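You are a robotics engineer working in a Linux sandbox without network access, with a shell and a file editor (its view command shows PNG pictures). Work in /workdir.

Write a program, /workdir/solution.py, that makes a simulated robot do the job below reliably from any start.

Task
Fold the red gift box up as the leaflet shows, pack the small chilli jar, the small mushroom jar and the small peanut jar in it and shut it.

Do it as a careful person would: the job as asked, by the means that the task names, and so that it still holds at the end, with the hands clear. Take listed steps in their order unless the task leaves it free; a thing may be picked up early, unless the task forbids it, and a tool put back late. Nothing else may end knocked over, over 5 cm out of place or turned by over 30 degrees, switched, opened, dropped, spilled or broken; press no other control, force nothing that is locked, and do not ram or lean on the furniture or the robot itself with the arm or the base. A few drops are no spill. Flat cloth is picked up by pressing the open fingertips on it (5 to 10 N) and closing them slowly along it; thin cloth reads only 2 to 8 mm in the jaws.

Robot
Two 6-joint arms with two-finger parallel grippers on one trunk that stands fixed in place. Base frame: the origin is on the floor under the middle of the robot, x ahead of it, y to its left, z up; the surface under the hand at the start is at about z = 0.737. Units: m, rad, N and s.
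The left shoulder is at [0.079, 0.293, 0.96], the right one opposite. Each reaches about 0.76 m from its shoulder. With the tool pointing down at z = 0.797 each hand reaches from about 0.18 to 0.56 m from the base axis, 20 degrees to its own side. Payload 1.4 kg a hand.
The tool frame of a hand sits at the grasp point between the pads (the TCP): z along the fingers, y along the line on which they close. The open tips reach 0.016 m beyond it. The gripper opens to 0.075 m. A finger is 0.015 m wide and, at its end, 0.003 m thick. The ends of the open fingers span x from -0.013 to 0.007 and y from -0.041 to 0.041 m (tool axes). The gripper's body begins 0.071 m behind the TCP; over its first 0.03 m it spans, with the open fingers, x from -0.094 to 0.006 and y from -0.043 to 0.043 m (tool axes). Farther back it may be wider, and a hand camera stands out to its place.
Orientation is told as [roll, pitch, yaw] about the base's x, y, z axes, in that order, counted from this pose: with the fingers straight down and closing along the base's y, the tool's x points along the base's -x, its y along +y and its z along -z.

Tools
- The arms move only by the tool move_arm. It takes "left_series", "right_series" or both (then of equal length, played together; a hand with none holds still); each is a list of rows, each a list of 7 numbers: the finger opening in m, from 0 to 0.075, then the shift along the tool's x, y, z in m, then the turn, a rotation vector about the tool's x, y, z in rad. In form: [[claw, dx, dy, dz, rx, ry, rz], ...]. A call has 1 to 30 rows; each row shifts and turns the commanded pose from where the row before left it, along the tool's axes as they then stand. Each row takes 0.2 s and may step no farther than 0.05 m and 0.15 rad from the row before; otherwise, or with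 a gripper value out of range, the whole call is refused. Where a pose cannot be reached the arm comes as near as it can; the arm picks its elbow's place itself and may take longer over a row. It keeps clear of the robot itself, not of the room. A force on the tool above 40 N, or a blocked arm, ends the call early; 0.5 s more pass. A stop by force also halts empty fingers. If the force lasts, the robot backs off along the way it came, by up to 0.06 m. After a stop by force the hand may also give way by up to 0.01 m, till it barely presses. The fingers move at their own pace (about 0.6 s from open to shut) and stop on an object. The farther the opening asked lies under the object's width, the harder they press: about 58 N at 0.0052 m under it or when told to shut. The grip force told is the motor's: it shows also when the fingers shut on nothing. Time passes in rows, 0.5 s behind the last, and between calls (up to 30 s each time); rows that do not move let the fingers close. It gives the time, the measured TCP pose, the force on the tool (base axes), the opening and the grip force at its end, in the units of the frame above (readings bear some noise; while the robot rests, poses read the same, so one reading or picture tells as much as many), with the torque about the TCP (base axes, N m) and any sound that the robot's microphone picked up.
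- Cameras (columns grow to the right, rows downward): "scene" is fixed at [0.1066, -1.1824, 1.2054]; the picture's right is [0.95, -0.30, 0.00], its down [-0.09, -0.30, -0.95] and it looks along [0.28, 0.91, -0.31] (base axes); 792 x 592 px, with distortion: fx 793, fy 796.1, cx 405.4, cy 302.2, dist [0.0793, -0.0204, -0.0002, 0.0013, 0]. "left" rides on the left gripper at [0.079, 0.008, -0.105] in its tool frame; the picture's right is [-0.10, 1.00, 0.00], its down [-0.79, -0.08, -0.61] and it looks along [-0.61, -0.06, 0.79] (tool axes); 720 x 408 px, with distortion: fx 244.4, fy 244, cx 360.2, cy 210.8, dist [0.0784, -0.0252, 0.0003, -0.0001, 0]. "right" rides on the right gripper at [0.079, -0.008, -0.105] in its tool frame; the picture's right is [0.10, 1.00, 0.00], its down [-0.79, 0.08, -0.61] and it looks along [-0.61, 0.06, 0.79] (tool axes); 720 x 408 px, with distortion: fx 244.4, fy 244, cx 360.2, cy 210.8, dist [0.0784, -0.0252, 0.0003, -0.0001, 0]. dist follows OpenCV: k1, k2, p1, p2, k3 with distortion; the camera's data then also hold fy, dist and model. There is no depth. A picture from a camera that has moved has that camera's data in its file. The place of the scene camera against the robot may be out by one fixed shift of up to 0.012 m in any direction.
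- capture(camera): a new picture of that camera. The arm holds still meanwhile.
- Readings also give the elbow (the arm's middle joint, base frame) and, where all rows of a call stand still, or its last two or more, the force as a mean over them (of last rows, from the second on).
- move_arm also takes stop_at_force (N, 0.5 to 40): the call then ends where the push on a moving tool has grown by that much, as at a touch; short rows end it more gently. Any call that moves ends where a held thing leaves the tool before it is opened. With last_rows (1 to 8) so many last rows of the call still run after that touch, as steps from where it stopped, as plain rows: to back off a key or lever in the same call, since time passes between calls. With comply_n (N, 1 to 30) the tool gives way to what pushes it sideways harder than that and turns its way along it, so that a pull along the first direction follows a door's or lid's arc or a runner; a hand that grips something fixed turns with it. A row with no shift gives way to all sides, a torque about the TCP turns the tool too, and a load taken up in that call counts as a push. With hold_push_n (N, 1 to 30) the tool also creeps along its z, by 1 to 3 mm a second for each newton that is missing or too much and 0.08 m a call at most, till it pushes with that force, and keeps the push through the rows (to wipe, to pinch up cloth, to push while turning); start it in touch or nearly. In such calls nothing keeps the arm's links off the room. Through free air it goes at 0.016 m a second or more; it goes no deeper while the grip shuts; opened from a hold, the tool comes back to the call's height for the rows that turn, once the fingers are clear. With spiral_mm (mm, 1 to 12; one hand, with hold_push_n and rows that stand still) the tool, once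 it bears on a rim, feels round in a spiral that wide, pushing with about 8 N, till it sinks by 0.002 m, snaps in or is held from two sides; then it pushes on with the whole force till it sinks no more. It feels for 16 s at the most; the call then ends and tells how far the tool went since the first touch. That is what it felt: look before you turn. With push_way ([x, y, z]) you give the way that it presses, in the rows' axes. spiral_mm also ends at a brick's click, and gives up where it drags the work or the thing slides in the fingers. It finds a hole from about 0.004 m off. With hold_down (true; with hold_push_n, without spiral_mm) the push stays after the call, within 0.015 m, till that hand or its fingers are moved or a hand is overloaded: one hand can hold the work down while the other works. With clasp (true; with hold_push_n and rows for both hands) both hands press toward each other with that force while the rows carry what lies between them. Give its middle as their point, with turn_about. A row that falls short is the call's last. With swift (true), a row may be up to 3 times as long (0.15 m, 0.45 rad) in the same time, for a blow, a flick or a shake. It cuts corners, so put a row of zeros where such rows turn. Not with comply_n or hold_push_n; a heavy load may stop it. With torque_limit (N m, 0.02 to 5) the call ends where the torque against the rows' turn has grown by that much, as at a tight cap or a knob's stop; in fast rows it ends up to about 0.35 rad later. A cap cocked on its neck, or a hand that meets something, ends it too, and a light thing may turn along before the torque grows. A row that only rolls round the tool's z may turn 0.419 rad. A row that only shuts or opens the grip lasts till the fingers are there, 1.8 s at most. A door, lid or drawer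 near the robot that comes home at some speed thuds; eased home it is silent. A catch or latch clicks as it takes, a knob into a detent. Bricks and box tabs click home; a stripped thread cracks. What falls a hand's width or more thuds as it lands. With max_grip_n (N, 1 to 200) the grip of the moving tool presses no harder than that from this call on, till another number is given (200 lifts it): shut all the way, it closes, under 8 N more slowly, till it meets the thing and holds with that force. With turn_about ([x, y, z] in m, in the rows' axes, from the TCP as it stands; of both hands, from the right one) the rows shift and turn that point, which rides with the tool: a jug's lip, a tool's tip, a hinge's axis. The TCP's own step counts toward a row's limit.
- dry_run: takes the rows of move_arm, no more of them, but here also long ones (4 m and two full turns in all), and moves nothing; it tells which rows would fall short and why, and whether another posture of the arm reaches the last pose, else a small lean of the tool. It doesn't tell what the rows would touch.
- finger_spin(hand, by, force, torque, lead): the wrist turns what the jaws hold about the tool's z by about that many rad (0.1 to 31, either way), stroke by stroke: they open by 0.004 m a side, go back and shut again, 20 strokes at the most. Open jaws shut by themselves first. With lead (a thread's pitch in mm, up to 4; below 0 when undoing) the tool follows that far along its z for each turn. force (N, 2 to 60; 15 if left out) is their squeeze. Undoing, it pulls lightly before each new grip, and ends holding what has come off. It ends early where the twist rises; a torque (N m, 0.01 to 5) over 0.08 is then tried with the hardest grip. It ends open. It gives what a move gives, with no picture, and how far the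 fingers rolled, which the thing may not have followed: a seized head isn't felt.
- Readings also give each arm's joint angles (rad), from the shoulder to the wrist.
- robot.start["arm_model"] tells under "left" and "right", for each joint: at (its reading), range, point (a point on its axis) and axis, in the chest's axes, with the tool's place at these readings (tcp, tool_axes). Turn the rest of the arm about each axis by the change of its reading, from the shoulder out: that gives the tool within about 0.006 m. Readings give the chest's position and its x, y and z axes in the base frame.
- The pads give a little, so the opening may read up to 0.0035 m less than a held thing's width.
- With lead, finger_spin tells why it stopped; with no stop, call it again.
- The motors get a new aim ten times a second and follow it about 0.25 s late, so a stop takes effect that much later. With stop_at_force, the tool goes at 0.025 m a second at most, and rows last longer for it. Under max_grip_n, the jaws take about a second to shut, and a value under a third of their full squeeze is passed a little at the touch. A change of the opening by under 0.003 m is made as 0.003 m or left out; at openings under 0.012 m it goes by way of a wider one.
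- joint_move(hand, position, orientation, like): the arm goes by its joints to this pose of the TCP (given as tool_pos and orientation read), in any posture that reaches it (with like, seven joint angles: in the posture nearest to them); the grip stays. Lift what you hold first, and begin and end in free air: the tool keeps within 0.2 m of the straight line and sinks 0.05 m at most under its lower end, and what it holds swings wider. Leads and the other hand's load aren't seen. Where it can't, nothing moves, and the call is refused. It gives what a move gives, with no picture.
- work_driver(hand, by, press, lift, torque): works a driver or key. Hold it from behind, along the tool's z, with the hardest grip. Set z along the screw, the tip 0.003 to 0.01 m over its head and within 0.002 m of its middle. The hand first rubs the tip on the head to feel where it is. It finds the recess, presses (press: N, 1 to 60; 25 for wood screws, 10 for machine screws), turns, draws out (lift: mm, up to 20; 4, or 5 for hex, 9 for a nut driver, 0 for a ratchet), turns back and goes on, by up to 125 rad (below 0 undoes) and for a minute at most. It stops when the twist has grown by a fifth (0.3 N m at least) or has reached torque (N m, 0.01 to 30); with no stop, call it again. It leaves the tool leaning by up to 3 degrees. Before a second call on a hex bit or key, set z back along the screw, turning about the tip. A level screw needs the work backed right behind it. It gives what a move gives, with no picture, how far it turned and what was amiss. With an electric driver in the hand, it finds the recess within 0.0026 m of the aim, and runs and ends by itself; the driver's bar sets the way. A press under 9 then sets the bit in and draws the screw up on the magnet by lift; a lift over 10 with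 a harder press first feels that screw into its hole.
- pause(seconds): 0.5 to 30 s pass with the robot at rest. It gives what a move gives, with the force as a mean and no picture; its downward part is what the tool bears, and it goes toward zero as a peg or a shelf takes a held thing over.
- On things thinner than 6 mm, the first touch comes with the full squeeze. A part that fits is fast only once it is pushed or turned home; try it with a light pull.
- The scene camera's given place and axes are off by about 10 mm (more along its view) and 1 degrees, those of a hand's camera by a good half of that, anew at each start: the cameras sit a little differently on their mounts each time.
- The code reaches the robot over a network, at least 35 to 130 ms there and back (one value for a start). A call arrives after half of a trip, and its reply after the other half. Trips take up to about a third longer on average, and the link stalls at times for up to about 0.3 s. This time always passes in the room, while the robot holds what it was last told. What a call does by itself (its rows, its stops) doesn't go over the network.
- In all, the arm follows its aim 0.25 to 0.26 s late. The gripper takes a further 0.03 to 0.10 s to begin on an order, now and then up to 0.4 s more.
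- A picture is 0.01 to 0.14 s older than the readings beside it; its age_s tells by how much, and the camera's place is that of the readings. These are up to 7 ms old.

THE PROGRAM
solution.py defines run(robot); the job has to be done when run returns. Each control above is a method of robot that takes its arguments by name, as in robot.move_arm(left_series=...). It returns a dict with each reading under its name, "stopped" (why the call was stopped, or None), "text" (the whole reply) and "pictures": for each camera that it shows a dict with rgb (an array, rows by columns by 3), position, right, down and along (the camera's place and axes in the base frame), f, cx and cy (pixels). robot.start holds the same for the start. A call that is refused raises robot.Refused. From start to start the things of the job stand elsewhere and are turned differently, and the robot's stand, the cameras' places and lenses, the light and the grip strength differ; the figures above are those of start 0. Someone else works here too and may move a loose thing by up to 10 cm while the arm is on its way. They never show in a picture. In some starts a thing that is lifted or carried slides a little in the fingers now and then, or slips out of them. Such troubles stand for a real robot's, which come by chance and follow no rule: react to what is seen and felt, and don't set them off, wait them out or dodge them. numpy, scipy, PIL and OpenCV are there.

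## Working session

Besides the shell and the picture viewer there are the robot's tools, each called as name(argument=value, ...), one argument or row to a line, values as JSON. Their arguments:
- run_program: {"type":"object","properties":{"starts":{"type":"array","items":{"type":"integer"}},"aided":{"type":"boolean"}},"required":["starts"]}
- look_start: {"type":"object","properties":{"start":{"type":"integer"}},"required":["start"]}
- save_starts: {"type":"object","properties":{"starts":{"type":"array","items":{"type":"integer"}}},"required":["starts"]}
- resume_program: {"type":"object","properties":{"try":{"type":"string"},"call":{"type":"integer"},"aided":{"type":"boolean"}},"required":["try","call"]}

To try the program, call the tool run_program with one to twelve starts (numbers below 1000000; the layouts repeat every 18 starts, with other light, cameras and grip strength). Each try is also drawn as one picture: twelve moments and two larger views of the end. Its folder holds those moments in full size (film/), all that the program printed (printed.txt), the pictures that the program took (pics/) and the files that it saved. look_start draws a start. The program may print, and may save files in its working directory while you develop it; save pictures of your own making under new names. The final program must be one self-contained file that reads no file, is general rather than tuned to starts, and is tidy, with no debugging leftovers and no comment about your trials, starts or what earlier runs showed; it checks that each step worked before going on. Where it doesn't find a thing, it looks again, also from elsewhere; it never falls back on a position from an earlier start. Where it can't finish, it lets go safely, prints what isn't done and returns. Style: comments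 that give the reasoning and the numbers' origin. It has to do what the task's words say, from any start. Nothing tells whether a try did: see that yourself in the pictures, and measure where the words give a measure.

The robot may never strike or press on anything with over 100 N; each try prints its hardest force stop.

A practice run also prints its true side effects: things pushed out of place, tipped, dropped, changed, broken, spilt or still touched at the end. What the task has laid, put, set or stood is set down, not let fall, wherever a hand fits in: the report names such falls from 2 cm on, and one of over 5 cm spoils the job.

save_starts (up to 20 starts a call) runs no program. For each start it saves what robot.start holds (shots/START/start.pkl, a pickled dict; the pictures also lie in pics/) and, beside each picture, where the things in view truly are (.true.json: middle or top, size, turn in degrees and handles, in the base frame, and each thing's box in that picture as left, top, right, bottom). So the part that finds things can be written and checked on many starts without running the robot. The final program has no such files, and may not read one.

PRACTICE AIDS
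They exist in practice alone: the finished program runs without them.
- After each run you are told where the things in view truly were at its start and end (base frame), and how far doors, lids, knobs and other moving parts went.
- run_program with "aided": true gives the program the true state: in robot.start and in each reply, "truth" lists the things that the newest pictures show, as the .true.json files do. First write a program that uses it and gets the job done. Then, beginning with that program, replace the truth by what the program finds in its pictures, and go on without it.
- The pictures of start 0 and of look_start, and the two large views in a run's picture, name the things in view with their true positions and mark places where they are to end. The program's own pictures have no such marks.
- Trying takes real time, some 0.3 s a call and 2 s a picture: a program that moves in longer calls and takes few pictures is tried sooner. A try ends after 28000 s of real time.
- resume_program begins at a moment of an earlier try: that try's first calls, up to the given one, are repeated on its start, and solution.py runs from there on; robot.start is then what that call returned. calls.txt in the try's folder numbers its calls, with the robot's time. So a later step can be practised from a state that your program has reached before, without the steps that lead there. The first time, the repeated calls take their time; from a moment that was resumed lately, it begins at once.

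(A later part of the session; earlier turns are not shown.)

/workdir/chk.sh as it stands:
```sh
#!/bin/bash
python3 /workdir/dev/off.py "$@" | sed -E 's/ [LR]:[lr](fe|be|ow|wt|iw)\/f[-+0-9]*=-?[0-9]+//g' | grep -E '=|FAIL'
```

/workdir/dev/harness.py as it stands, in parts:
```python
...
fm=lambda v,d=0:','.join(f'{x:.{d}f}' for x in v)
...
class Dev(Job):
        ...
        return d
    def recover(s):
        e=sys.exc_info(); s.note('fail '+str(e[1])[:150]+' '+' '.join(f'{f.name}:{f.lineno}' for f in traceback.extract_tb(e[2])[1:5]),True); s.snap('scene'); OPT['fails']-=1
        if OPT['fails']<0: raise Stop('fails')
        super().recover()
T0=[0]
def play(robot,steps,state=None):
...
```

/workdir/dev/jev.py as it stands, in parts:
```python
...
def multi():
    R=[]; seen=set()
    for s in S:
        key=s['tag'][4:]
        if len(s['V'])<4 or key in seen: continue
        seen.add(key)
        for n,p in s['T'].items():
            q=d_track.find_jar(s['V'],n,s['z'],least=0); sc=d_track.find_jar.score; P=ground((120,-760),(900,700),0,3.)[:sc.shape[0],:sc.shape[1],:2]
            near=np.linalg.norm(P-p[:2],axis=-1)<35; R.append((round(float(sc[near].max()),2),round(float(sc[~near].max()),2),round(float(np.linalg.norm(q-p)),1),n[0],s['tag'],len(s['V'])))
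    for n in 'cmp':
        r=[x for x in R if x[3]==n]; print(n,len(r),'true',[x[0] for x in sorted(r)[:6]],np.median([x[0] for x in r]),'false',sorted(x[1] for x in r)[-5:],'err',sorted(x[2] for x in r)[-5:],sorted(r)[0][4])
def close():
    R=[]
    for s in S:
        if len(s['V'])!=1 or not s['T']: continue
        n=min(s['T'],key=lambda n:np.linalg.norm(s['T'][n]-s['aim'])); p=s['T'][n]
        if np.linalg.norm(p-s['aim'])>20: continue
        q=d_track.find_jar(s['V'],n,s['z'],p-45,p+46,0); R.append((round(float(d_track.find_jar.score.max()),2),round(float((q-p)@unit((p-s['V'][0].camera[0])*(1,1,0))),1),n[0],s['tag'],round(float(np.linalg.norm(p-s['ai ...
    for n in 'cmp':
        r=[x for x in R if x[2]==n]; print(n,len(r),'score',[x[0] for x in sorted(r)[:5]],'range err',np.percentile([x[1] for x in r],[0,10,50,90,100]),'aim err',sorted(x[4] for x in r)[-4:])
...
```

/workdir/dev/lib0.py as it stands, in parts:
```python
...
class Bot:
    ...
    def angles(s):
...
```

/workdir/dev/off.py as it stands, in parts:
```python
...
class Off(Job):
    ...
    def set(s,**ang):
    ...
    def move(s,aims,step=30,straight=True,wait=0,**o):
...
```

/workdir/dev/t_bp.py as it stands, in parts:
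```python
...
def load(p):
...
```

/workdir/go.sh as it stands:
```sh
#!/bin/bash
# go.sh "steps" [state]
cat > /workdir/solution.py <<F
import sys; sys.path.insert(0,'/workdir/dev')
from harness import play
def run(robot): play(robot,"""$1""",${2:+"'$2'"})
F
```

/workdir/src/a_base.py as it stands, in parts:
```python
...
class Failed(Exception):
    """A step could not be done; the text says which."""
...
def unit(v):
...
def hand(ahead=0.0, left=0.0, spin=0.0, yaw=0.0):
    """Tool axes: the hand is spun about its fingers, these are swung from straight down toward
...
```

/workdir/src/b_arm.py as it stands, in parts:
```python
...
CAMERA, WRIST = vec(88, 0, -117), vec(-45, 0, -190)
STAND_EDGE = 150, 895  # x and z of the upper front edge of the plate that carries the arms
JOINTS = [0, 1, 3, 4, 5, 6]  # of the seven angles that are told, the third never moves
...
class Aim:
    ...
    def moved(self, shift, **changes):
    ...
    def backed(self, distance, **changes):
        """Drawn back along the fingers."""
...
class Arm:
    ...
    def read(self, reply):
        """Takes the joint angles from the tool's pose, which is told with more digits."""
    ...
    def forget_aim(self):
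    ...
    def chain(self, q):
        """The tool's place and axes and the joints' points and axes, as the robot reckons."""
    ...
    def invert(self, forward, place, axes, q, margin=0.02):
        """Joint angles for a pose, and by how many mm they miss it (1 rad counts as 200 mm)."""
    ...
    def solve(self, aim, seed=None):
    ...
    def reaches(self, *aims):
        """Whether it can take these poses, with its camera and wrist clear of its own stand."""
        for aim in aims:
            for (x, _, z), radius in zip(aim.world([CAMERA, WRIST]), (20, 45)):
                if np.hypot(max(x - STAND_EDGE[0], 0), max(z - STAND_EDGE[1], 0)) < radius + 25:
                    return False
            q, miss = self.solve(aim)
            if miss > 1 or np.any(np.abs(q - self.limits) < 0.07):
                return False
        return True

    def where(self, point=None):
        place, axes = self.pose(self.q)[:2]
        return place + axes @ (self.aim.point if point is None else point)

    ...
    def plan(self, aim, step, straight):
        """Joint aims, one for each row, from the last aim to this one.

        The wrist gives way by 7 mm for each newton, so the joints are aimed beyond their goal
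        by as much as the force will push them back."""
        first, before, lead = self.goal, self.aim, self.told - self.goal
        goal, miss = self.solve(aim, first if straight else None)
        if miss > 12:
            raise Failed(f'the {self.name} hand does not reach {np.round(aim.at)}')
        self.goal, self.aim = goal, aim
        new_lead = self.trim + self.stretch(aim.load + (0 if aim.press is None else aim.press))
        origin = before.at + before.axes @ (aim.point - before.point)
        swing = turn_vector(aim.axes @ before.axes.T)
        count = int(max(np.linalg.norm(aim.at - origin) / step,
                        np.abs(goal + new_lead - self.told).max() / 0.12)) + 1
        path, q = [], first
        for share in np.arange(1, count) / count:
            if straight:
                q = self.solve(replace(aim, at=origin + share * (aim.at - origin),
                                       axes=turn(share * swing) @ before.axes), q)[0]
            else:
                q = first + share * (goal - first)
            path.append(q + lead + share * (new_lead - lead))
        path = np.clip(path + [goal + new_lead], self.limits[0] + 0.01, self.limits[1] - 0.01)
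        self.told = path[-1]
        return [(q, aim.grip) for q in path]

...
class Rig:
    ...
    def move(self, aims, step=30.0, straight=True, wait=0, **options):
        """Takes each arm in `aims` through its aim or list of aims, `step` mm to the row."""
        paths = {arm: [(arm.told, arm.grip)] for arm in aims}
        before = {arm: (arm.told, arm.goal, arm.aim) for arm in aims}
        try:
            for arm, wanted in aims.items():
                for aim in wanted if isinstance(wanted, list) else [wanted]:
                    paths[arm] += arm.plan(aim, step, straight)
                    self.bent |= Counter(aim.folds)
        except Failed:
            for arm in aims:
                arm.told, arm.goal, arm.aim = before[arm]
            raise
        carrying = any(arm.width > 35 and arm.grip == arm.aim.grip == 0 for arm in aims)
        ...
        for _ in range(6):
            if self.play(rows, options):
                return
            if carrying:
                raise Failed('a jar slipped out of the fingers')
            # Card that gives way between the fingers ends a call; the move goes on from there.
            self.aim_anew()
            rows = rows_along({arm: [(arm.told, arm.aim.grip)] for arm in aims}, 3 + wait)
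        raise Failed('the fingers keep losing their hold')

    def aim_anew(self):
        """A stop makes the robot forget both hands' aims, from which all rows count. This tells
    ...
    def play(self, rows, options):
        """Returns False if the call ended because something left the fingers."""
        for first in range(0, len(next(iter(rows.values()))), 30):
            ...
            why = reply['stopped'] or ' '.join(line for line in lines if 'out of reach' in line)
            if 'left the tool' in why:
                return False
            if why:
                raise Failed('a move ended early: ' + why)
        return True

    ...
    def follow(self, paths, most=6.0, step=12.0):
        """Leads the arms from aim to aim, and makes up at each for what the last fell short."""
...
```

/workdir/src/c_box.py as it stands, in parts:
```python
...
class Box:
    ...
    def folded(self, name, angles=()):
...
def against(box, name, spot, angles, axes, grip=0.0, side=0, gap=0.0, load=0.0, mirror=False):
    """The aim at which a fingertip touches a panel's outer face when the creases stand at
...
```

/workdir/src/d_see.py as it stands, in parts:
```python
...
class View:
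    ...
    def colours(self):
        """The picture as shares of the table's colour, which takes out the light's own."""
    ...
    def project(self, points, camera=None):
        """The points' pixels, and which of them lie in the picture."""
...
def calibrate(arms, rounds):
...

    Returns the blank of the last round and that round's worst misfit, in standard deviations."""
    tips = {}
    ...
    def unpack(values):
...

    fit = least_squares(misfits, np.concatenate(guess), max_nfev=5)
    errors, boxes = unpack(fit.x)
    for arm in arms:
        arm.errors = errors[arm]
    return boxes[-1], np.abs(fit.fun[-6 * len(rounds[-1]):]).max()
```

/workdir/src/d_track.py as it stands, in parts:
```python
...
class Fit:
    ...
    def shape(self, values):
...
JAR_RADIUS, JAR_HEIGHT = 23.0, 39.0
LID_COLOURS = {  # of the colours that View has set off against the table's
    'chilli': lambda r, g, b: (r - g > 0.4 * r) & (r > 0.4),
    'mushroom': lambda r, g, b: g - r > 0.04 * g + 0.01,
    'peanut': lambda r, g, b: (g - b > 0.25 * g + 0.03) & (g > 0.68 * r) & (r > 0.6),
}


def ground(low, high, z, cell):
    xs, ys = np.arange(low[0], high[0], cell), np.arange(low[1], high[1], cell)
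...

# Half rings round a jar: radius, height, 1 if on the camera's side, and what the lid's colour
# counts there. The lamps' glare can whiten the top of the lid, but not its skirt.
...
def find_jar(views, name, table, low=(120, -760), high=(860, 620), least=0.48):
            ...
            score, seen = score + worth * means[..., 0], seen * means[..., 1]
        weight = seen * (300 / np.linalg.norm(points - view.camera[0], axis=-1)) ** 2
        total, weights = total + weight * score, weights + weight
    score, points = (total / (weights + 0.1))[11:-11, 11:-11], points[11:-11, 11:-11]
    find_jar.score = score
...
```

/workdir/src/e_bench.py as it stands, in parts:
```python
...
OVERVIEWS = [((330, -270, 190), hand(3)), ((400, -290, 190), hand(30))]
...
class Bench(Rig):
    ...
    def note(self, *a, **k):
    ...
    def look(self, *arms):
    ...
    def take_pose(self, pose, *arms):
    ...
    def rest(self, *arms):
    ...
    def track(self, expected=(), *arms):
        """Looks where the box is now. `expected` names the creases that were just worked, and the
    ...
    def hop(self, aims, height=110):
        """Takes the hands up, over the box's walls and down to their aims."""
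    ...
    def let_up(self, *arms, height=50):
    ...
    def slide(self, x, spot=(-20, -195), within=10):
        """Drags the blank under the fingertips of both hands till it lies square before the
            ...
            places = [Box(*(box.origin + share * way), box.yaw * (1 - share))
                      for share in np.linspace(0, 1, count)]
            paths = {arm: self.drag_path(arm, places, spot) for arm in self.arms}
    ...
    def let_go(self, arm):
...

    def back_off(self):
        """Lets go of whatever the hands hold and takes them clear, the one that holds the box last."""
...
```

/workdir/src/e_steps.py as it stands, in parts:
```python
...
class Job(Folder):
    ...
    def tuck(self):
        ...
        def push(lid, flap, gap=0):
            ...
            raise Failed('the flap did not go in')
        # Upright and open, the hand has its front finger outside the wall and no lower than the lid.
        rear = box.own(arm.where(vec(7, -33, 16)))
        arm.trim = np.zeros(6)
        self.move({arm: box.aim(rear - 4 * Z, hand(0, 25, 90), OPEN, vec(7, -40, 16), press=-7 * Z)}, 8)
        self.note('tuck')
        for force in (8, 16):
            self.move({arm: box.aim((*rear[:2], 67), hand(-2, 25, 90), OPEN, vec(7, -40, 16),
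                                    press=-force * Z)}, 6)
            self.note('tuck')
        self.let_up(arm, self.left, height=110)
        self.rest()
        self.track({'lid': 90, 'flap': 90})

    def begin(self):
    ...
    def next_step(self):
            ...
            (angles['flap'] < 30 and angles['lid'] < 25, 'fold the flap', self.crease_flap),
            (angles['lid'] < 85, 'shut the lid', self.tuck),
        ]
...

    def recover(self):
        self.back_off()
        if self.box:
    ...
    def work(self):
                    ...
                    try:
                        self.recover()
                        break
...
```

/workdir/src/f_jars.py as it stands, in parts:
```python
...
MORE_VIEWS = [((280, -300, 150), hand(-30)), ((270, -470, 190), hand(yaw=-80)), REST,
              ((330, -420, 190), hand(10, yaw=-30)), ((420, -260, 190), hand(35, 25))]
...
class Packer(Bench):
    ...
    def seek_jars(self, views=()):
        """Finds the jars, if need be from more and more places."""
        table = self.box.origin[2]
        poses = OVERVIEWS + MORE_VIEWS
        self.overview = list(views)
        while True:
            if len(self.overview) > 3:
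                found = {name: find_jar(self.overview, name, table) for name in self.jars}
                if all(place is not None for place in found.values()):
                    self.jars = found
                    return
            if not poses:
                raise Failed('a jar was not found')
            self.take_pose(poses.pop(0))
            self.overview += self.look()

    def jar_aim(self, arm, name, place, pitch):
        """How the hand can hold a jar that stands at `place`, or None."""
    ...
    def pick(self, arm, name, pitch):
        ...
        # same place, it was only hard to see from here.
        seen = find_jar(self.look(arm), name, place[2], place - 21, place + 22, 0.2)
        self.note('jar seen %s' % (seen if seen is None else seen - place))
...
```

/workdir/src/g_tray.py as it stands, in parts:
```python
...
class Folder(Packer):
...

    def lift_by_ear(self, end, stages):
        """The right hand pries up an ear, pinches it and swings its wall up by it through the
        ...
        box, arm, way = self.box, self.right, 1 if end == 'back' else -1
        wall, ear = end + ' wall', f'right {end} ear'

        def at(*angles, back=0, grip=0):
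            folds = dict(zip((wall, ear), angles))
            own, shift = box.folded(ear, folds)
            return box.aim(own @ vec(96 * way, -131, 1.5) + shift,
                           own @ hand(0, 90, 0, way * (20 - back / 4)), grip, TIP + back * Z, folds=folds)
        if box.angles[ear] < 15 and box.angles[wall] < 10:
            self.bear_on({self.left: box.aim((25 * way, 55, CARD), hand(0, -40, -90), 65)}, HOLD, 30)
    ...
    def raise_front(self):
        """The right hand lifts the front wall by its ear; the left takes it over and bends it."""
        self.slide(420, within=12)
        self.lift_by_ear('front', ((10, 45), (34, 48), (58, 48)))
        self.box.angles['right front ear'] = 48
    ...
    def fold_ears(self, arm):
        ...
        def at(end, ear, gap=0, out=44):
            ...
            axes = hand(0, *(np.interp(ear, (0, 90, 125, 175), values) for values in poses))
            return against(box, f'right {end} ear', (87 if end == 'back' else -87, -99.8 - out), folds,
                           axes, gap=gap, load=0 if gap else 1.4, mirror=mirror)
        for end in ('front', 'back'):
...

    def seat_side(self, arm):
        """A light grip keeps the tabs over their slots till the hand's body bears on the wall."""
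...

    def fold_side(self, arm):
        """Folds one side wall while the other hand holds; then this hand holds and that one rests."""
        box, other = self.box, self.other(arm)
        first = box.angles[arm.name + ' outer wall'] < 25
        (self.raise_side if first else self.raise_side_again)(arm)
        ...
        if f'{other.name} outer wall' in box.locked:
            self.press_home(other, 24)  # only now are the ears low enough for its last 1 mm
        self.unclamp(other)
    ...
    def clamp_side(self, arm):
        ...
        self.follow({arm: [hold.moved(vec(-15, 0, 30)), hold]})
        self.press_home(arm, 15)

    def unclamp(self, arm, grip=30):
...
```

run_program(
  starts=[35],
  aided=true,
)

```text
start 35: the program ran to its end; ended at 4 s after 24 calls; force stops 0; side effects: none; picture: runs/091_start35/film.png
truly, at the start (base frame, m): red gift box middle [0.252, -0.152, 0.746], turned -94.0 degrees; small chilli jar middle [0.243, 0.198, 0.764], turned 48.0 degrees; red gift box inside top [0.256, -0.153, 0.748], turned -94.0 degrees; small mushroom jar middle [0.437, 0.044, 0.764], turned 142.0 degrees; small peanut jar middle [0.316, -0.466, 0.764], turned -3.0 degrees; red gift box left wall top middle [0.264, 0.019, 0.746], turned to 0.0 degrees (shut 90.0, open 0.0); red gift box left inner wall middle [0.267, 0.054, 0.746], turned to 0.0 degrees (shut 90.0, open 0.0); red gift box right back ear middle [0.335, -0.286, 0.746], turned to 0.0 degrees (shut 90.0, open 0.0); red gift box left outer wall middle [0.262, -0.017, 0.746], turned to 0.0 degrees (shut 90.0, open 0.0); red gift box right outer wall middle [0.242, -0.288, 0.746], turned to 0.0 degrees (shut 90.0, open 0.0); red gift box right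 wall top middle [0.239, -0.324, 0.746], turned to 0.0 degrees (shut 90.0, open 0.0); red gift box left back ear middle [0.354, -0.032, 0.746], turned to 0.0 degrees (shut 90.0, open 0.0); red gift box right inner wall middle [0.237, -0.359, 0.746], turned to 0.0 degrees (shut 90.0, open 0.0); red gift box right lid wing middle [0.43, -0.282, 0.746], turned to 0.0 degrees (shut 90.0, open 0.0); red gift box left front ear middle [0.169, -0.018, 0.746], turned to -0.0 degrees (shut 90.0, open 0.0); red gift box back wall middle [0.346, -0.159, 0.746], turned to -0.0 degrees (shut 90.0, open 0.0)
truly, at the end (base frame, m): red gift box middle [0.252, -0.152, 0.746], turned -94.0 degrees; small chilli jar middle [0.243, 0.198, 0.764], turned 48.0 degrees; red gift box inside top [0.256, -0.153, 0.748], turned -94.0 degrees; small mushroom jar middle [0.437, 0.044, 0.764], turned 142.0 degrees; small peanut jar middle [0.316, -0.466, 0.764], turned -3.0 degrees; red gift box right back ear middle [0.335, -0.286, 0.746], turned to 0.0 degrees (shut 90.0, open 0.0); red gift box back wall middle [0.346, -0.159, 0.746], turned to -0.0 degrees (shut 90.0, open 0.0); red gift box right outer wall middle [0.242, -0.288, 0.746], turned to 0.0 degrees (shut 90.0, open 0.0); red gift box right lid wing middle [0.43, -0.282, 0.746], turned to 0.0 degrees (shut 90.0, open 0.0); red gift box right wall top middle [0.239, -0.324, 0.746], turned to 0.0 degrees (shut 90.0, open 0.0); red gift box lid middle [0.438, -0.166, 0.746], turned to -0.0 degrees (shut 90.0, open 0.0); red gift box right inner wall middle [0.237, -0.359, 0.746], turned to 0.0 degrees (shut 90.0, open 0.0); red gift box right front ear middle [0.15, -0.273, 0.746], turned to -0.0 degrees (shut 90.0, open 0.0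); red gift box left inner wall middle [0.267, 0.054, 0.746], turned to 0.0 degrees (shut 90.0, open 0.0); red gift box front wall middle [0.158, -0.145, 0.746], turned to 0.0 degrees (shut 90.0, open 0.0); red gift box tuck flap middle [0.526, -0.173, 0.746], turned to -0.0 degrees (shut 90.0, open 0.0)
truly, parts that move: red gift box left wall top turns from 90 (shut) to 0 (open) degrees: 0 at the start, 0 to 0 on the way, 0 at the end; red gift box left inner wall turns from 90 (shut) to 0 (open) degrees: 0 at the start, 0 to 0 on the way, 0 at the end; red gift box right back ear turns from 90 (shut) to 0 (open) degrees: 0 at the start, 0 to 0 on the way, 0 at the end; red gift box left outer wall turns from 90 (shut) to 0 (open) degrees: 0 at the start, 0 to 0 on the way, 0 at the end; red gift box right outer wall turns from 90 (shut) to 0 (open) degrees: 0 at the start, 0 to 0 on the way, 0 at the end; red gift box right wall top turns from 90 (shut) to 0 (open) degrees: 0 at the start, 0 to 0 on the way, 0 at the end; red gift box left back ear turns from 90 (shut) to 0 (open) degrees: 0 at the start, 0 to 0 on the way, 0 at the end; red gift box right inner wall turns from 90 (shut) to 0 (open) degrees: 0 at the start, 0 to 0 on the way, 0 at the end
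23 left hand would fall short: row 19, 20, 21, 22, 23, 24, 25, 26, 27, 28, 29, 30 (row 19: the arm would meet the robot's body; short by 0.005 m and 0.0 rad; no clear posture reaches the last pose from here; it does with the tool turned by [-0.07, 0.489, -0.175] rad about the base axes)
```

```bash
cd /workdir; cat > dev/t_pl.py <<'E'
import sys,re; sys.path.insert(0,'/workdir/dev')
from harness import *
O,arms=pickle.load(open('runs/091_start35/probe.pkl','rb'))
for n,q,t in O:
    a=arms[n=='right']; m=re.search(r'\(row (\d+): ([^;]*); short by ([\d.]+)',t)
    p,A,P,ln=a.chain(q)
    if not m: print(n,'none',p+A@CAMERA); continue
    d=(12-2.5*(int(m[1])-2)+float(m[3])*1e3)*X
    print(n[0],m[1],m[2][-4:],m[3],'shift %.0f'%d[0],'cam',fm(p+A@CAMERA+d),'wr',fm(p+A@WRIST+d),'J4',fm(P[3]+d),'J3',fm(P[2]+d),'tcp',fm(p+d),'Ax',fm(A[0],1))
j=pickle.load(open('runs/090_start35/s152.pkl','rb'))
E
python3 dev/t_pl.py
```

```text
l 19 body 0.005 shift -26 cam 215,266,786 wr 245,168,898 J4 237,163,949 J3 164,212,1186 tcp 209,142,707 Ax -0.1,1.0,-0.2
r 25 body 0.005 shift -40 cam 178,-213,825 wr 248,-228,959 J4 212,-231,998 J3 94,-273,1217 tcp 293,-127,798 Ax -0.8,-0.5,0.4
r 19 der) 0.004 shift -26 cam 170,-213,776 wr 187,-228,926 J4 145,-243,951 J3 142,-245,1203 tcp 288,-127,793 Ax -0.5,-0.6,0.6
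right none [ 205.5 -256.1  898.5]
r 20 body 0.004 shift -29 cam 176,-256,868 wr 298,-326,926 J4 288,-307,984 J3 159,-304,1201 tcp 279,-175,803 Ax -1.0,-0.0,0.1
r 16 body 0.004 shift -19 cam 178,-243,846 wr 294,-323,904 J4 274,-303,961 J3 181,-302,1195 tcp 288,-165,790 Ax -1.0,-0.0,0.2
r 12 body 0.003 shift -10 cam 179,-203,817 wr 279,-295,884 J4 241,-281,930 J3 214,-284,1181 tcp 301,-138,771 Ax -0.9,-0.0,0.3
r 20 body 0.005 shift -28 cam 179,-189,858 wr 291,-269,921 J4 264,-259,971 J3 160,-277,1200 tcp 290,-132,782 Ax -1.0,0.1,0.2
l 18 der) 0.004 shift -24 cam 280,303,820 wr 198,284,947 J4 156,276,988 J3 68,293,1224 tcp 278,157,822 Ax 0.4,0.8,0.3
l 22 der) 0.005 shift -33 cam 281,274,802 wr 200,256,929 J4 155,255,965 J3 114,270,1214 tcp 280,128,805 Ax 0.4,0.8,0.3
l 26 body 0.004 shift -44 cam 281,246,785 wr 200,227,912 J4 155,234,945 J3 140,241,1196 tcp 280,99,788 Ax 0.4,0.8,0.3
l 21 body 0.003 shift -32 cam 177,97,864 wr 205,99,1013 J4 190,133,1053 J3 59,267,1223 tcp 324,97,857 Ax -0.6,-0.0,0.8
l 21 body 0.003 shift -32 cam 177,97,844 wr 206,99,993 J4 190,133,1033 J3 72,254,1220 tcp 324,97,837 Ax -0.6,-0.0,0.8
l 21 body 0.003 shift -32 cam 177,97,808 wr 206,99,957 J4 190,133,998 J3 96,229,1212 tcp 324,97,802 Ax -0.6,-0.0,0.8
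l 21 body 0.003 shift -32 cam 177,97,784 wr 206,99,933 J4 190,133,974 J3 115,210,1202 tcp 324,97,778 Ax -0.6,-0.0,0.8
l 29 body 0.005 shift -50 cam 152,121,768 wr 200,108,911 J4 186,136,955 J3 119,199,1190 tcp 297,120,742 Ax -0.7,0.0,0.7
r 22 body 0.004 shift -34 cam 178,-98,841 wr 209,-99,989 J4 193,-133,1030 J3 75,-251,1219 tcp 324,-98,832 Ax -0.6,-0.0,0.8
r 29 body 0.005 shift -50 cam 139,-141,765 wr 213,-117,896 J4 203,-138,944 J3 136,-194,1181 tcp 276,-143,713 Ax -0.8,-0.0,0.5
l 29 body 0.004 shift -52 cam 138,141,765 wr 212,117,896 J4 202,138,944 J3 135,194,1181 tcp 275,144,713 Ax -0.8,0.0,0.5
r 22 body 0.004 shift -34 cam 178,-97,853 wr 214,-99,1001 J4 198,-131,1042 J3 71,-256,1220 tcp 324,-97,839 Ax -0.7,-0.0,0.7
r 19 body 0.006 shift -24 cam 184,-348,850 wr 222,-360,996 J4 187,-349,1030 J3 32,-299,1223 tcp 322,-392,831 Ax -0.7,0.3,0.7
r 19 body 0.006 shift -24 cam 184,-348,829 wr 222,-360,975 J4 187,-349,1009 J3 61,-308,1224 tcp 322,-392,810 Ax -0.7,0.3,0.7
left none [215.9  -2.1 900.5]
```

```bash
cd /workdir
python3 - <<'E'
import sys; sys.path.insert(0,'dev'); from ed import sub
# --- jars
s=open('src/d_track.py').read()
a=s.index("LID_COLOURS = {"); b=s.index("def ground(")
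s=s[:a]+'''LID_COLOURS = {  # of the colours that View has set off against the table's
    'chilli': lambda r, g, b: (r - g > 0.45 * r) & (r > 0.3),
    'mushroom': lambda r, g, b: g - r > 0.05 * g + 0.01,
    'peanut': lambda r, g, b: (g - b > 0.3 * g) & (g > 0.65 * r) & (r > 0.5),
}


'''+s[b:]
a=s.index("# Half rings round a jar"); b=s.index("        weight = seen *")
s=s[:a]+'''# Half rings round a jar: radius, height, 1 if on the camera's side, and what the lid's colour and
# paleness count there. The lamps' glare can whiten the top of the lid, but not its skirt.
JAR_RINGS = [(27, 42, -1, -0.5, 0.1),  # behind the lid
             (18, 39, -1, 0.35, 0.2),  # its top
             (21, 33, 1, 0.5, -0.4),  # its skirt
             (26, 15, 1, -0.6, 0.55),  # the label
             (22, 3, 1, 0, -0.8),  # the dark glass under it
             (32, 0, 1, 0, 0.35)]  # the table


def find_jar(views, name, table, least, low=(120, -760), high=(860, 620)):
    """The middle of the foot of the jar that fits best in all pictures, or None. A jar scores 0.6
    to 1.1, a corner of the red blank up to 0.45."""
    cell = 3.0
    offsets = ground((-36, -36), (37, 37), 0, cell)[..., :2]
    low, high, total, weights = np.subtract(low, 36), np.add(high, 36), 0, 0
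    for view in views:
        lid = LID_COLOURS[name](*cv2.split(view.colours))
        unhidden = lid | (view.colours.max(-1) > 0.35)  # by the dark fingers
        layers = np.dstack([lid, np.minimum(view.colours[..., 2] / 0.6, 1), unhidden]).astype(np.float32)
        score, seen = 0, 1
        for radius, height, side, *worths in JAR_RINGS:
            points = ground(low, high, table + height, cell)
            pixels, within = view.project(points)
            masks = cv2.remap(layers, pixels.astype(np.float32), None, cv2.INTER_LINEAR) * within[..., None]
            ring = np.clip(1.4 - np.abs(np.linalg.norm(offsets, axis=-1) - radius) / 2.5, 0, 1)
            kernels = np.dstack([unit(offsets), np.ones(ring.shape)]) * (ring / ring.sum())[..., None]
            toward = side * unit((view.camera[0] - points) * (1, 1, 0)) + Z
            means = sum(cv2.filter2D(masks, -1, kernels[..., i]) * toward[..., i, None] for i in range(3))
            score, seen = score + means[..., :2] @ worths, seen * (means[..., 2] if height > 5 else 1)
'''+s[b:]
s=s.replace("[11:-11, 11:-11], points[11:-11, 11:-11]","[12:-12, 12:-12], points[12:-12, 12:-12]")
open('src/d_track.py','w').write(s)

sub('f_jars','''        """Finds the jars, if need be from more and more places."""
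        table = self.box.origin[2]
        poses = OVERVIEWS + MORE_VIEWS
        self.overview = list(views)
        while True:
            if len(self.overview) > 3:
                found = {name: find_jar(self.overview, name, table) for name in self.jars}
                if all(place is not None for place in found.values()):
                    self.jars = found
                    return
            if not poses:
                raise Failed('a jar was not found')
            self.take_pose(poses.pop(0))
            self.overview += self.look()
''','''        """Finds the jars, if need be from more and more places."""
        poses, missing = OVERVIEWS + MORE_VIEWS, set(self.jars)
        self.overview = list(views)
        while True:
            for name in sorted(missing) * (len(self.overview) > 3):
                place = find_jar(self.overview, name, self.box.origin[2], 0.58 if poses else 0.46)
                if place is not None:
                    self.jars[name] = place
                    missing.remove(name)
            if not missing:
                return
            if not poses:
                raise Failed(f'the {missing.pop()} jar was not found')
            self.take_pose(poses.pop(0))
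            self.overview += self.look()
''')
sub('f_jars',"place[2], place - 21, place + 22, 0.2)","place[2], 0.35, place - 24, place + 25)")
sub('d_see','''    errors, boxes = unpack(fit.x)
''','''    fit = least_squares(misfits, fit.x, loss='soft_l1', f_scale=2, max_nfev=4)  # an edge may be mistaken
    errors, boxes = unpack(fit.x)
''')
sub('d_see',"return boxes[-1], np.abs(fit.fun[-6 * len(rounds[-1]):]).max()","return boxes[-1], np.sort(np.abs(fit.fun[-6 * len(rounds[-1]):]).reshape(-1, 6).max(1))[-2]")
sub('d_see',"that round's worst misfit, in standard deviations.","the misfit of that round's worst picture but one, in\n    standard deviations.")
# --- stand
sub('b_arm',"STAND_EDGE = 150, 895  # x and z of the upper front edge of the plate that carries the arms","STAND_FRONT, STAND_BOTTOM, STAND_TOP = 150, 793, 895  # of the plate that carries the arms, by dry runs")
sub('b_arm',"np.hypot(max(x - STAND_EDGE[0], 0), max(z - STAND_EDGE[1], 0))","np.hypot(max(x - STAND_FRONT, 0), max(z - STAND_TOP, 0))")
sub('b_arm','''    def where(self, point=None):''','''    def leeway(self, q):
        """How much nearer the hand may come. The robot keeps the camera 34 mm from its stand, and
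        goes by the joints' aims for that, not by where they truly are."""
        place, axes = self.chain(q)[:2]
        x, _, z = place + axes @ CAMERA
        past = max(z - STAND_TOP, STAND_BOTTOM - z, 0)
        return x - STAND_FRONT - np.sqrt(35 ** 2 - past ** 2) if past < 35 else np.inf

    def off_stand(self, q):
        place, axes = self.chain(q)[:2]
        return q if self.leeway(q) > 0 else self.invert(self.chain, place - self.leeway(q) * X, axes, q)[0]

    def where(self, point=None):''')
sub('b_arm','''        self.told = path[-1]
        return [(q, aim.grip) for q in path]''','''        self.told = self.off_stand(path[-1])
        return [(self.off_stand(q), aim.grip) for q in path]''')
sub('b_arm','''            if self.play(rows, options):
                return
            if carrying:
                raise Failed('a jar slipped out of the fingers')
            # Card that gives way between the fingers ends a call; the move goes on from there.
            self.aim_anew()''','''            why = self.play(rows, options)
            if not why:
                return
            pressing = [arm for arm in aims if arm.aim.press is not None and arm.aim.press[2] < -13]
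            # Card that gives way between the fingers ends a call, and so may a firm press when the
            # joints' friction adds to it. Either way the move goes on from there.
            if 'force on the tool' in why and pressing:
                for arm in pressing:
                    arm.plan(replace(arm.aim, press=0.8 * arm.aim.press), step, straight)
            elif carrying or 'left the tool' not in why:
                raise Failed('a move ended early: ' + why)
            self.aim_anew()''')
sub('b_arm',"raise Failed('the fingers keep losing their hold')","raise Failed('a move keeps ending early')")
sub('b_arm','"""Returns False if the call ended because something left the fingers."""','"""Returns why the call ended early, if it did."""')
sub('b_arm','''            if 'left the tool' in why:
                return False
            if why:
                raise Failed('a move ended early: ' + why)
        return True''','''            if why:
                return why
        return None''')
# --- bench
sub('e_bench',"for share in np.linspace(0, 1, count)]","for share in np.linspace(0, 1.08, count)]  # it lags behind the fingers")
s=open('src/e_bench.py').read(); a=s.index("    def back_off")
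s=s[:a]+'''    def back_off(self, attempt):
        """Lets go of whatever the hands hold and takes them clear, the one that holds the box last:
        back along the fingers, or at a later attempt straight up and in the other order."""
        arms = sorted(self.arms, key=lambda arm: arm.aim.press is not None)[::(-1) ** attempt]
        for arm in arms:
            arm.forget_aim()
        self.aim_anew()
        for arm in arms:
            self.let_go(arm)
            if arm.aim.at[2] < TABLE_GUESS + 170 or abs(arm.aim.at[1]) < 180:
                ways = [arm.aim.backed(distance) for distance in (90, 60, 30) if not attempt]
                away = next((aim for aim in ways if arm.solve(aim, arm.goal)[1] < 1), arm.aim.moved(30 * Z))
                above = away.moved(max(TABLE_GUESS + 120 - away.at[2], 0) * Z)
                self.move({arm: [away, above] if arm.solve(above, arm.goal)[1] < 1 else away})
        self.rest()
'''
open('src/e_bench.py','w').write(s)
sub('e_steps','''    def recover(self):
        self.back_off()''','''    def recover(self, attempt):
        self.back_off(attempt)''')
sub('e_steps',"self.recover()","self.recover(attempt)")
# --- tray
sub('g_tray','''    def lift_by_ear(self, end, stages):''','''    def by_open_ear(self, end, wall, ear, back=0, grip=0):
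        """The right hand's hold on an ear that still sticks out."""
        way, folds = 1 if end == 'back' else -1, {end + ' wall': wall, f'right {end} ear': ear}
        own, shift = self.box.folded(f'right {end} ear', folds)
        return self.box.aim(own @ vec(96 * way, -131, 1.5) + shift, own @ hand(0, 90, 0, way * (20 - back / 4)),
                            grip, TIP + back * Z, folds=folds)

    def lift_by_ear(self, end, stages):''')
sub('g_tray','''        wall, ear = end + ' wall', f'right {end} ear'

        def at(*angles, back=0, grip=0):
            folds = dict(zip((wall, ear), angles))
            own, shift = box.folded(ear, folds)
            return box.aim(own @ vec(96 * way, -131, 1.5) + shift,
                           own @ hand(0, 90, 0, way * (20 - back / 4)), grip, TIP + back * Z, folds=folds)
''','''        wall, ear, at = end + ' wall', f'right {end} ear', partial(self.by_open_ear, end)
''')
sub('g_tray','''        self.slide(420, within=12)
''','''        hold = self.by_open_ear('front', 0, 36).moved(vec(420, 0, 0) - self.box.origin * (1, 1, 0))
        self.slide(420 + np.clip(12 - self.right.leeway(self.right.solve(hold)[0]), 0, 20), within=12)
''')
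sub('g_tray','''            return against(box, f'right {end} ear', (87 if end == 'back' else -87, -99.8 - out), folds,
                           axes, gap=gap, load=0 if gap else 1.4, mirror=mirror)''','''            aim = against(box, f'right {end} ear', (87 if end == 'back' else -87, -99.8 - out), folds,
                          axes, gap=gap, load=0 if gap else 1.4, mirror=mirror)
            return aim.moved(max(6 - box.own(aim.at)[2], 0) * Z)''')
sub('g_tray',"first = box.angles[arm.name + ' outer wall'] < 25","first = bool(box.angles[arm.name + ' outer wall'] < 25)")
s=open('src/g_tray.py').read(); a=s.index("    def seat_side"); b=s.index("    def fold_side")
s=s[:a]+'''    def on_side(self, arm, push, grip=0):
        return self.box.aim((-35, -99.8, 65), hand(47), grip, PALM, press=-push * Z, mirror=arm.side > 0)

    def seat_side(self, arm):
        """A light grip brings the tabs over their slots, before the hand's body bears on the wall.
        A hard one would take up the push by its friction."""
        above = self.box.aim((-35, -99.8, 74), hand(43), 0, PALM, mirror=arm.side > 0)
        for squeeze, force in ((6, 20), (10, 22), (14, 24)):
            arm.trim = np.zeros(6)
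            self.move({arm: above}, 4, wait=6, max_grip_n=squeeze)
            self.note('seat shut %.1f' % arm.width)
            self.press_home(arm, force)
            if 'click' in self.heard:
                self.move({arm: self.on_side(arm, 15)}, wait=2)
                return
            self.move({arm: above.moved(2 * Z, grip=17)})
        self.unclamp(arm, OPEN)
        raise Failed(f'the tabs of the {arm.name} wall did not click home')

    def press_home(self, arm, force):
        """Presses on a side wall, at last with open fingers, so that the tabs get all of the push."""
        self.move({arm: [self.on_side(arm, push) for push in (12, 12, force)]}, wait=1)
        self.note('seat %.1f' % arm.width)
        self.move({arm: self.on_side(arm, force, 14)}, wait=3, max_grip_n=200)
        self.note('seat open')

'''+s[b:]
open('src/g_tray.py','w').write(s)
sub('g_tray',"self.press_home(other, 24)","self.press_home(other, 22)")
sub('g_tray','''        self.press_home(arm, 15)
''','''        self.move({arm: [self.on_side(arm, push) for push in (12, 12, 15)]}, wait=2)
''')
# --- tuck
sub('e_steps','''        # Upright and open, the hand has its front finger outside the wall and no lower than the lid.
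        rear = box.own(arm.where(vec(7, -33, 16)))
        arm.trim = np.zeros(6)
        self.move({arm: box.aim(rear - 4 * Z, hand(0, 25, 90), OPEN, vec(7, -40, 16), press=-7 * Z)}, 8)
        self.note('tuck')
        for force in (8, 16):
            self.move({arm: box.aim((*rear[:2], 67), hand(-2, 25, 90), OPEN, vec(7, -40, 16),
                                    press=-force * Z)}, 6)
            self.note('tuck')
        self.let_up(arm, self.left, height=110)
        self.rest()
        self.track({'lid': 90, 'flap': 90})
''','''        # The front finger rises over the wall and goes well clear, or it would wedge the lid.
        rear = box.own(arm.where(vec(7, -33, 16)))
        arm.trim = np.zeros(6)
        self.move({arm: self.on_lid(*rear)}, 8, wait=1)
        self.note('tuck')
        self.follow({arm: [self.on_lid(x, 10, max(rear[2], 80)) for x in (-5, -28)]}, 4, 8)
        self.note('tuck')
        self.press_lid()

    def on_lid(self, *spot, press=None):
        return self.box.aim(spot, hand(-4, 25, 90), OPEN, vec(7, -40, 16), press=press)

    def press_lid(self):
        arm = self.right
        if self.left.aim.press is None:
            self.hop({arm: self.on_lid(-28, 10, 125)}, 150)
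            self.move({arm: self.on_lid(-28, 10, 80)}, 8)
        self.move({arm: [self.on_lid(-28, 10, 67, press=-force * Z) for force in (2, 12)]}, 5, wait=1)
        self.note('tuck')
        self.let_up(*[arm for arm in self.arms if arm.aim.press is not None], height=110)
        self.rest()
        self.track({'lid': 90, 'flap': 90})
''')
sub('e_steps',"            (angles['lid'] < 85, 'shut the lid', self.tuck),","            (angles['lid'] < 62, 'tuck the flap in', self.tuck),\n            (angles['lid'] < 86, 'press the lid shut', self.press_lid),")
E
sed -i 's/def recover(s):/def recover(s,attempt=0):/; s/super().recover()/super().recover(attempt)/' dev/harness.py
sed -i "s/find_jar(s\['V'\],n,s\['z'\],least=0)/find_jar(s['V'],n,s['z'],0)/; s/find_jar(s\['V'\],n,s\['z'\],p-45,p+46,0)/find_jar(s['V'],n,s['z'],0,p-45,p+46)/" dev/jev.py
(cd dev; timeout 550 python3 jev.py) & ./chk.sh "tuck press_lid" X=411 fw=89 bw=89 be=89 fe=89 ow=90 wt=90 iw=90 lw=91 f=50 | tail -12; wait
```

```text
tuck:124 {'bw': 91, 'l': 0, 'f': 50} R:f/f+-1=2
tuck:132 {'bw': 91, 'l': 47, 'f': 97} L:lbe/rail=2 L:low/rail=1
tuck:140  L:lbe/rail=1 L:llw/rail=3 R:fw/f+-4=3 R:l/f-34=-6 R:f/f+24=-5
tuck:142  R:l/f-47=-10 R:f/rail=0
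tuck:142  R:l/f-59=-12 R:f/f-74=-6
press_lid:154  R:f/rail=-8
press_lid:156  L:bw/f78=-0 L:l/f78=-0 L:llw/f79=2
press_lid:154  R:l/f-1=-2
c 34 score [0.46, 0.47, 0.47, 0.47, 0.49] range err [-2.7 -1.2 -0.3  0.9  3.7] aim err [2, 2, 2, 3]
m 28 score [0.68, 0.8, 0.8, 0.93, 0.99] range err [-3.5 -1.9  0.   1.6  5.2] aim err [3, 3, 3, 4]
p 19 score [0.95, 0.95, 0.97, 0.97, 0.97] range err [-4.3 -2.1  0.   1.3  3.3] aim err [2, 2, 2, 4]
c 29 true [0.39, 0.39, 0.44, 0.45, 0.46, 0.48] 0.8 false [0.4, 0.4, 0.43, 0.45, 0.46] err [3.8, 4.0, 4.5, 4.6, 4.6] 086_start35/c052
m 29 true [0.77, 0.77, 0.78, 0.78, 0.82, 0.82] 0.97 false [0.38, 0.4, 0.42, 0.45, 0.46] err [4.2, 4.5, 4.7, 5.2, 5.3] 078_start5/c047_
p 28 true [0.36, 0.57, 0.64, 0.65, 0.66, 0.72] 0.84 false [0.36, 0.36, 0.37, 0.38, 0.4] err [3.0, 3.3, 3.7, 4.3, 4.6] 081_start17/c002
```

```bash
cd /workdir; python3 - <<'E'
import sys; sys.path.insert(0,'dev'); from ed import sub
sub('d_track',"(g - b > 0.3 * g) & (g > 0.65 * r) & (r > 0.5)","(r - b > 0.38 * r) & (g > 0.68 * r) & (r > 0.5)")
E
cd dev; python3 - <<'E'
import jev
for s in jev.S:
    if len(s['V'])>1: s['T']={k:v for k,v in s['T'].items() if k[0]=='p'}
import numpy as np, d_track
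jev.close()
R=[];seen=set()
for s in jev.S:
    if len(s['V'])>3 and s['T'] and s['tag'][4:] not in seen:
        seen.add(s['tag'][4:]); p=s['T']['peanut']; q=d_track.find_jar(s['V'],'peanut',s['z'],0); sc=d_track.find_jar.score; P=d_track.ground((120,-760),(900,700),0,3.)[:sc.shape[0],:sc.shape[1],:2]
        near=np.linalg.norm(P-p[:2],axis=-1)<35; R.append((sc[near].max(),sc[~near].max(),np.linalg.norm(q-p)))
R=np.sort(R,0); np.set_printoptions(precision=2); print(R[:5,0],R[-5:,1],R[-3:,2])
E
```

```text
c 34 score [0.46, 0.47, 0.47, 0.47, 0.49] range err [-2.7 -1.2 -0.3  0.9  3.7] aim err [2, 2, 2, 3]
m 28 score [0.68, 0.8, 0.8, 0.93, 0.99] range err [-3.5 -1.9  0.   1.6  5.2] aim err [3, 3, 3, 4]
p 19 score [0.94, 0.95, 0.96, 0.96, 0.97] range err [-4.2 -2.2  0.   1.5  3.4] aim err [2, 2, 2, 4]
[0.57 0.64 0.64 0.64 0.64] [0.35 0.36 0.36 0.37 0.4 ] [4.02 4.2  4.51]
```

```bash
cd /workdir; ./chk.sh "raise_front" X=420 bw=43 rbe=25 | grep -E "FAIL|Err"; python3 dev/off.py "fold_ears(L)" X=385 fw=62 bw=33 rbe=89 rfe=89 2>&1 | grep -E "table|Error|FAIL" | cut -c1-150; python3 dev/off.py "_right_side _left_side _clamp_side(R)" X=385 fw=61 bw=35 be=89 fe=89 2>&1 | tail -3; ./go.sh "opt(fix=False,fails=5) work"
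```

```text
(no output)
```

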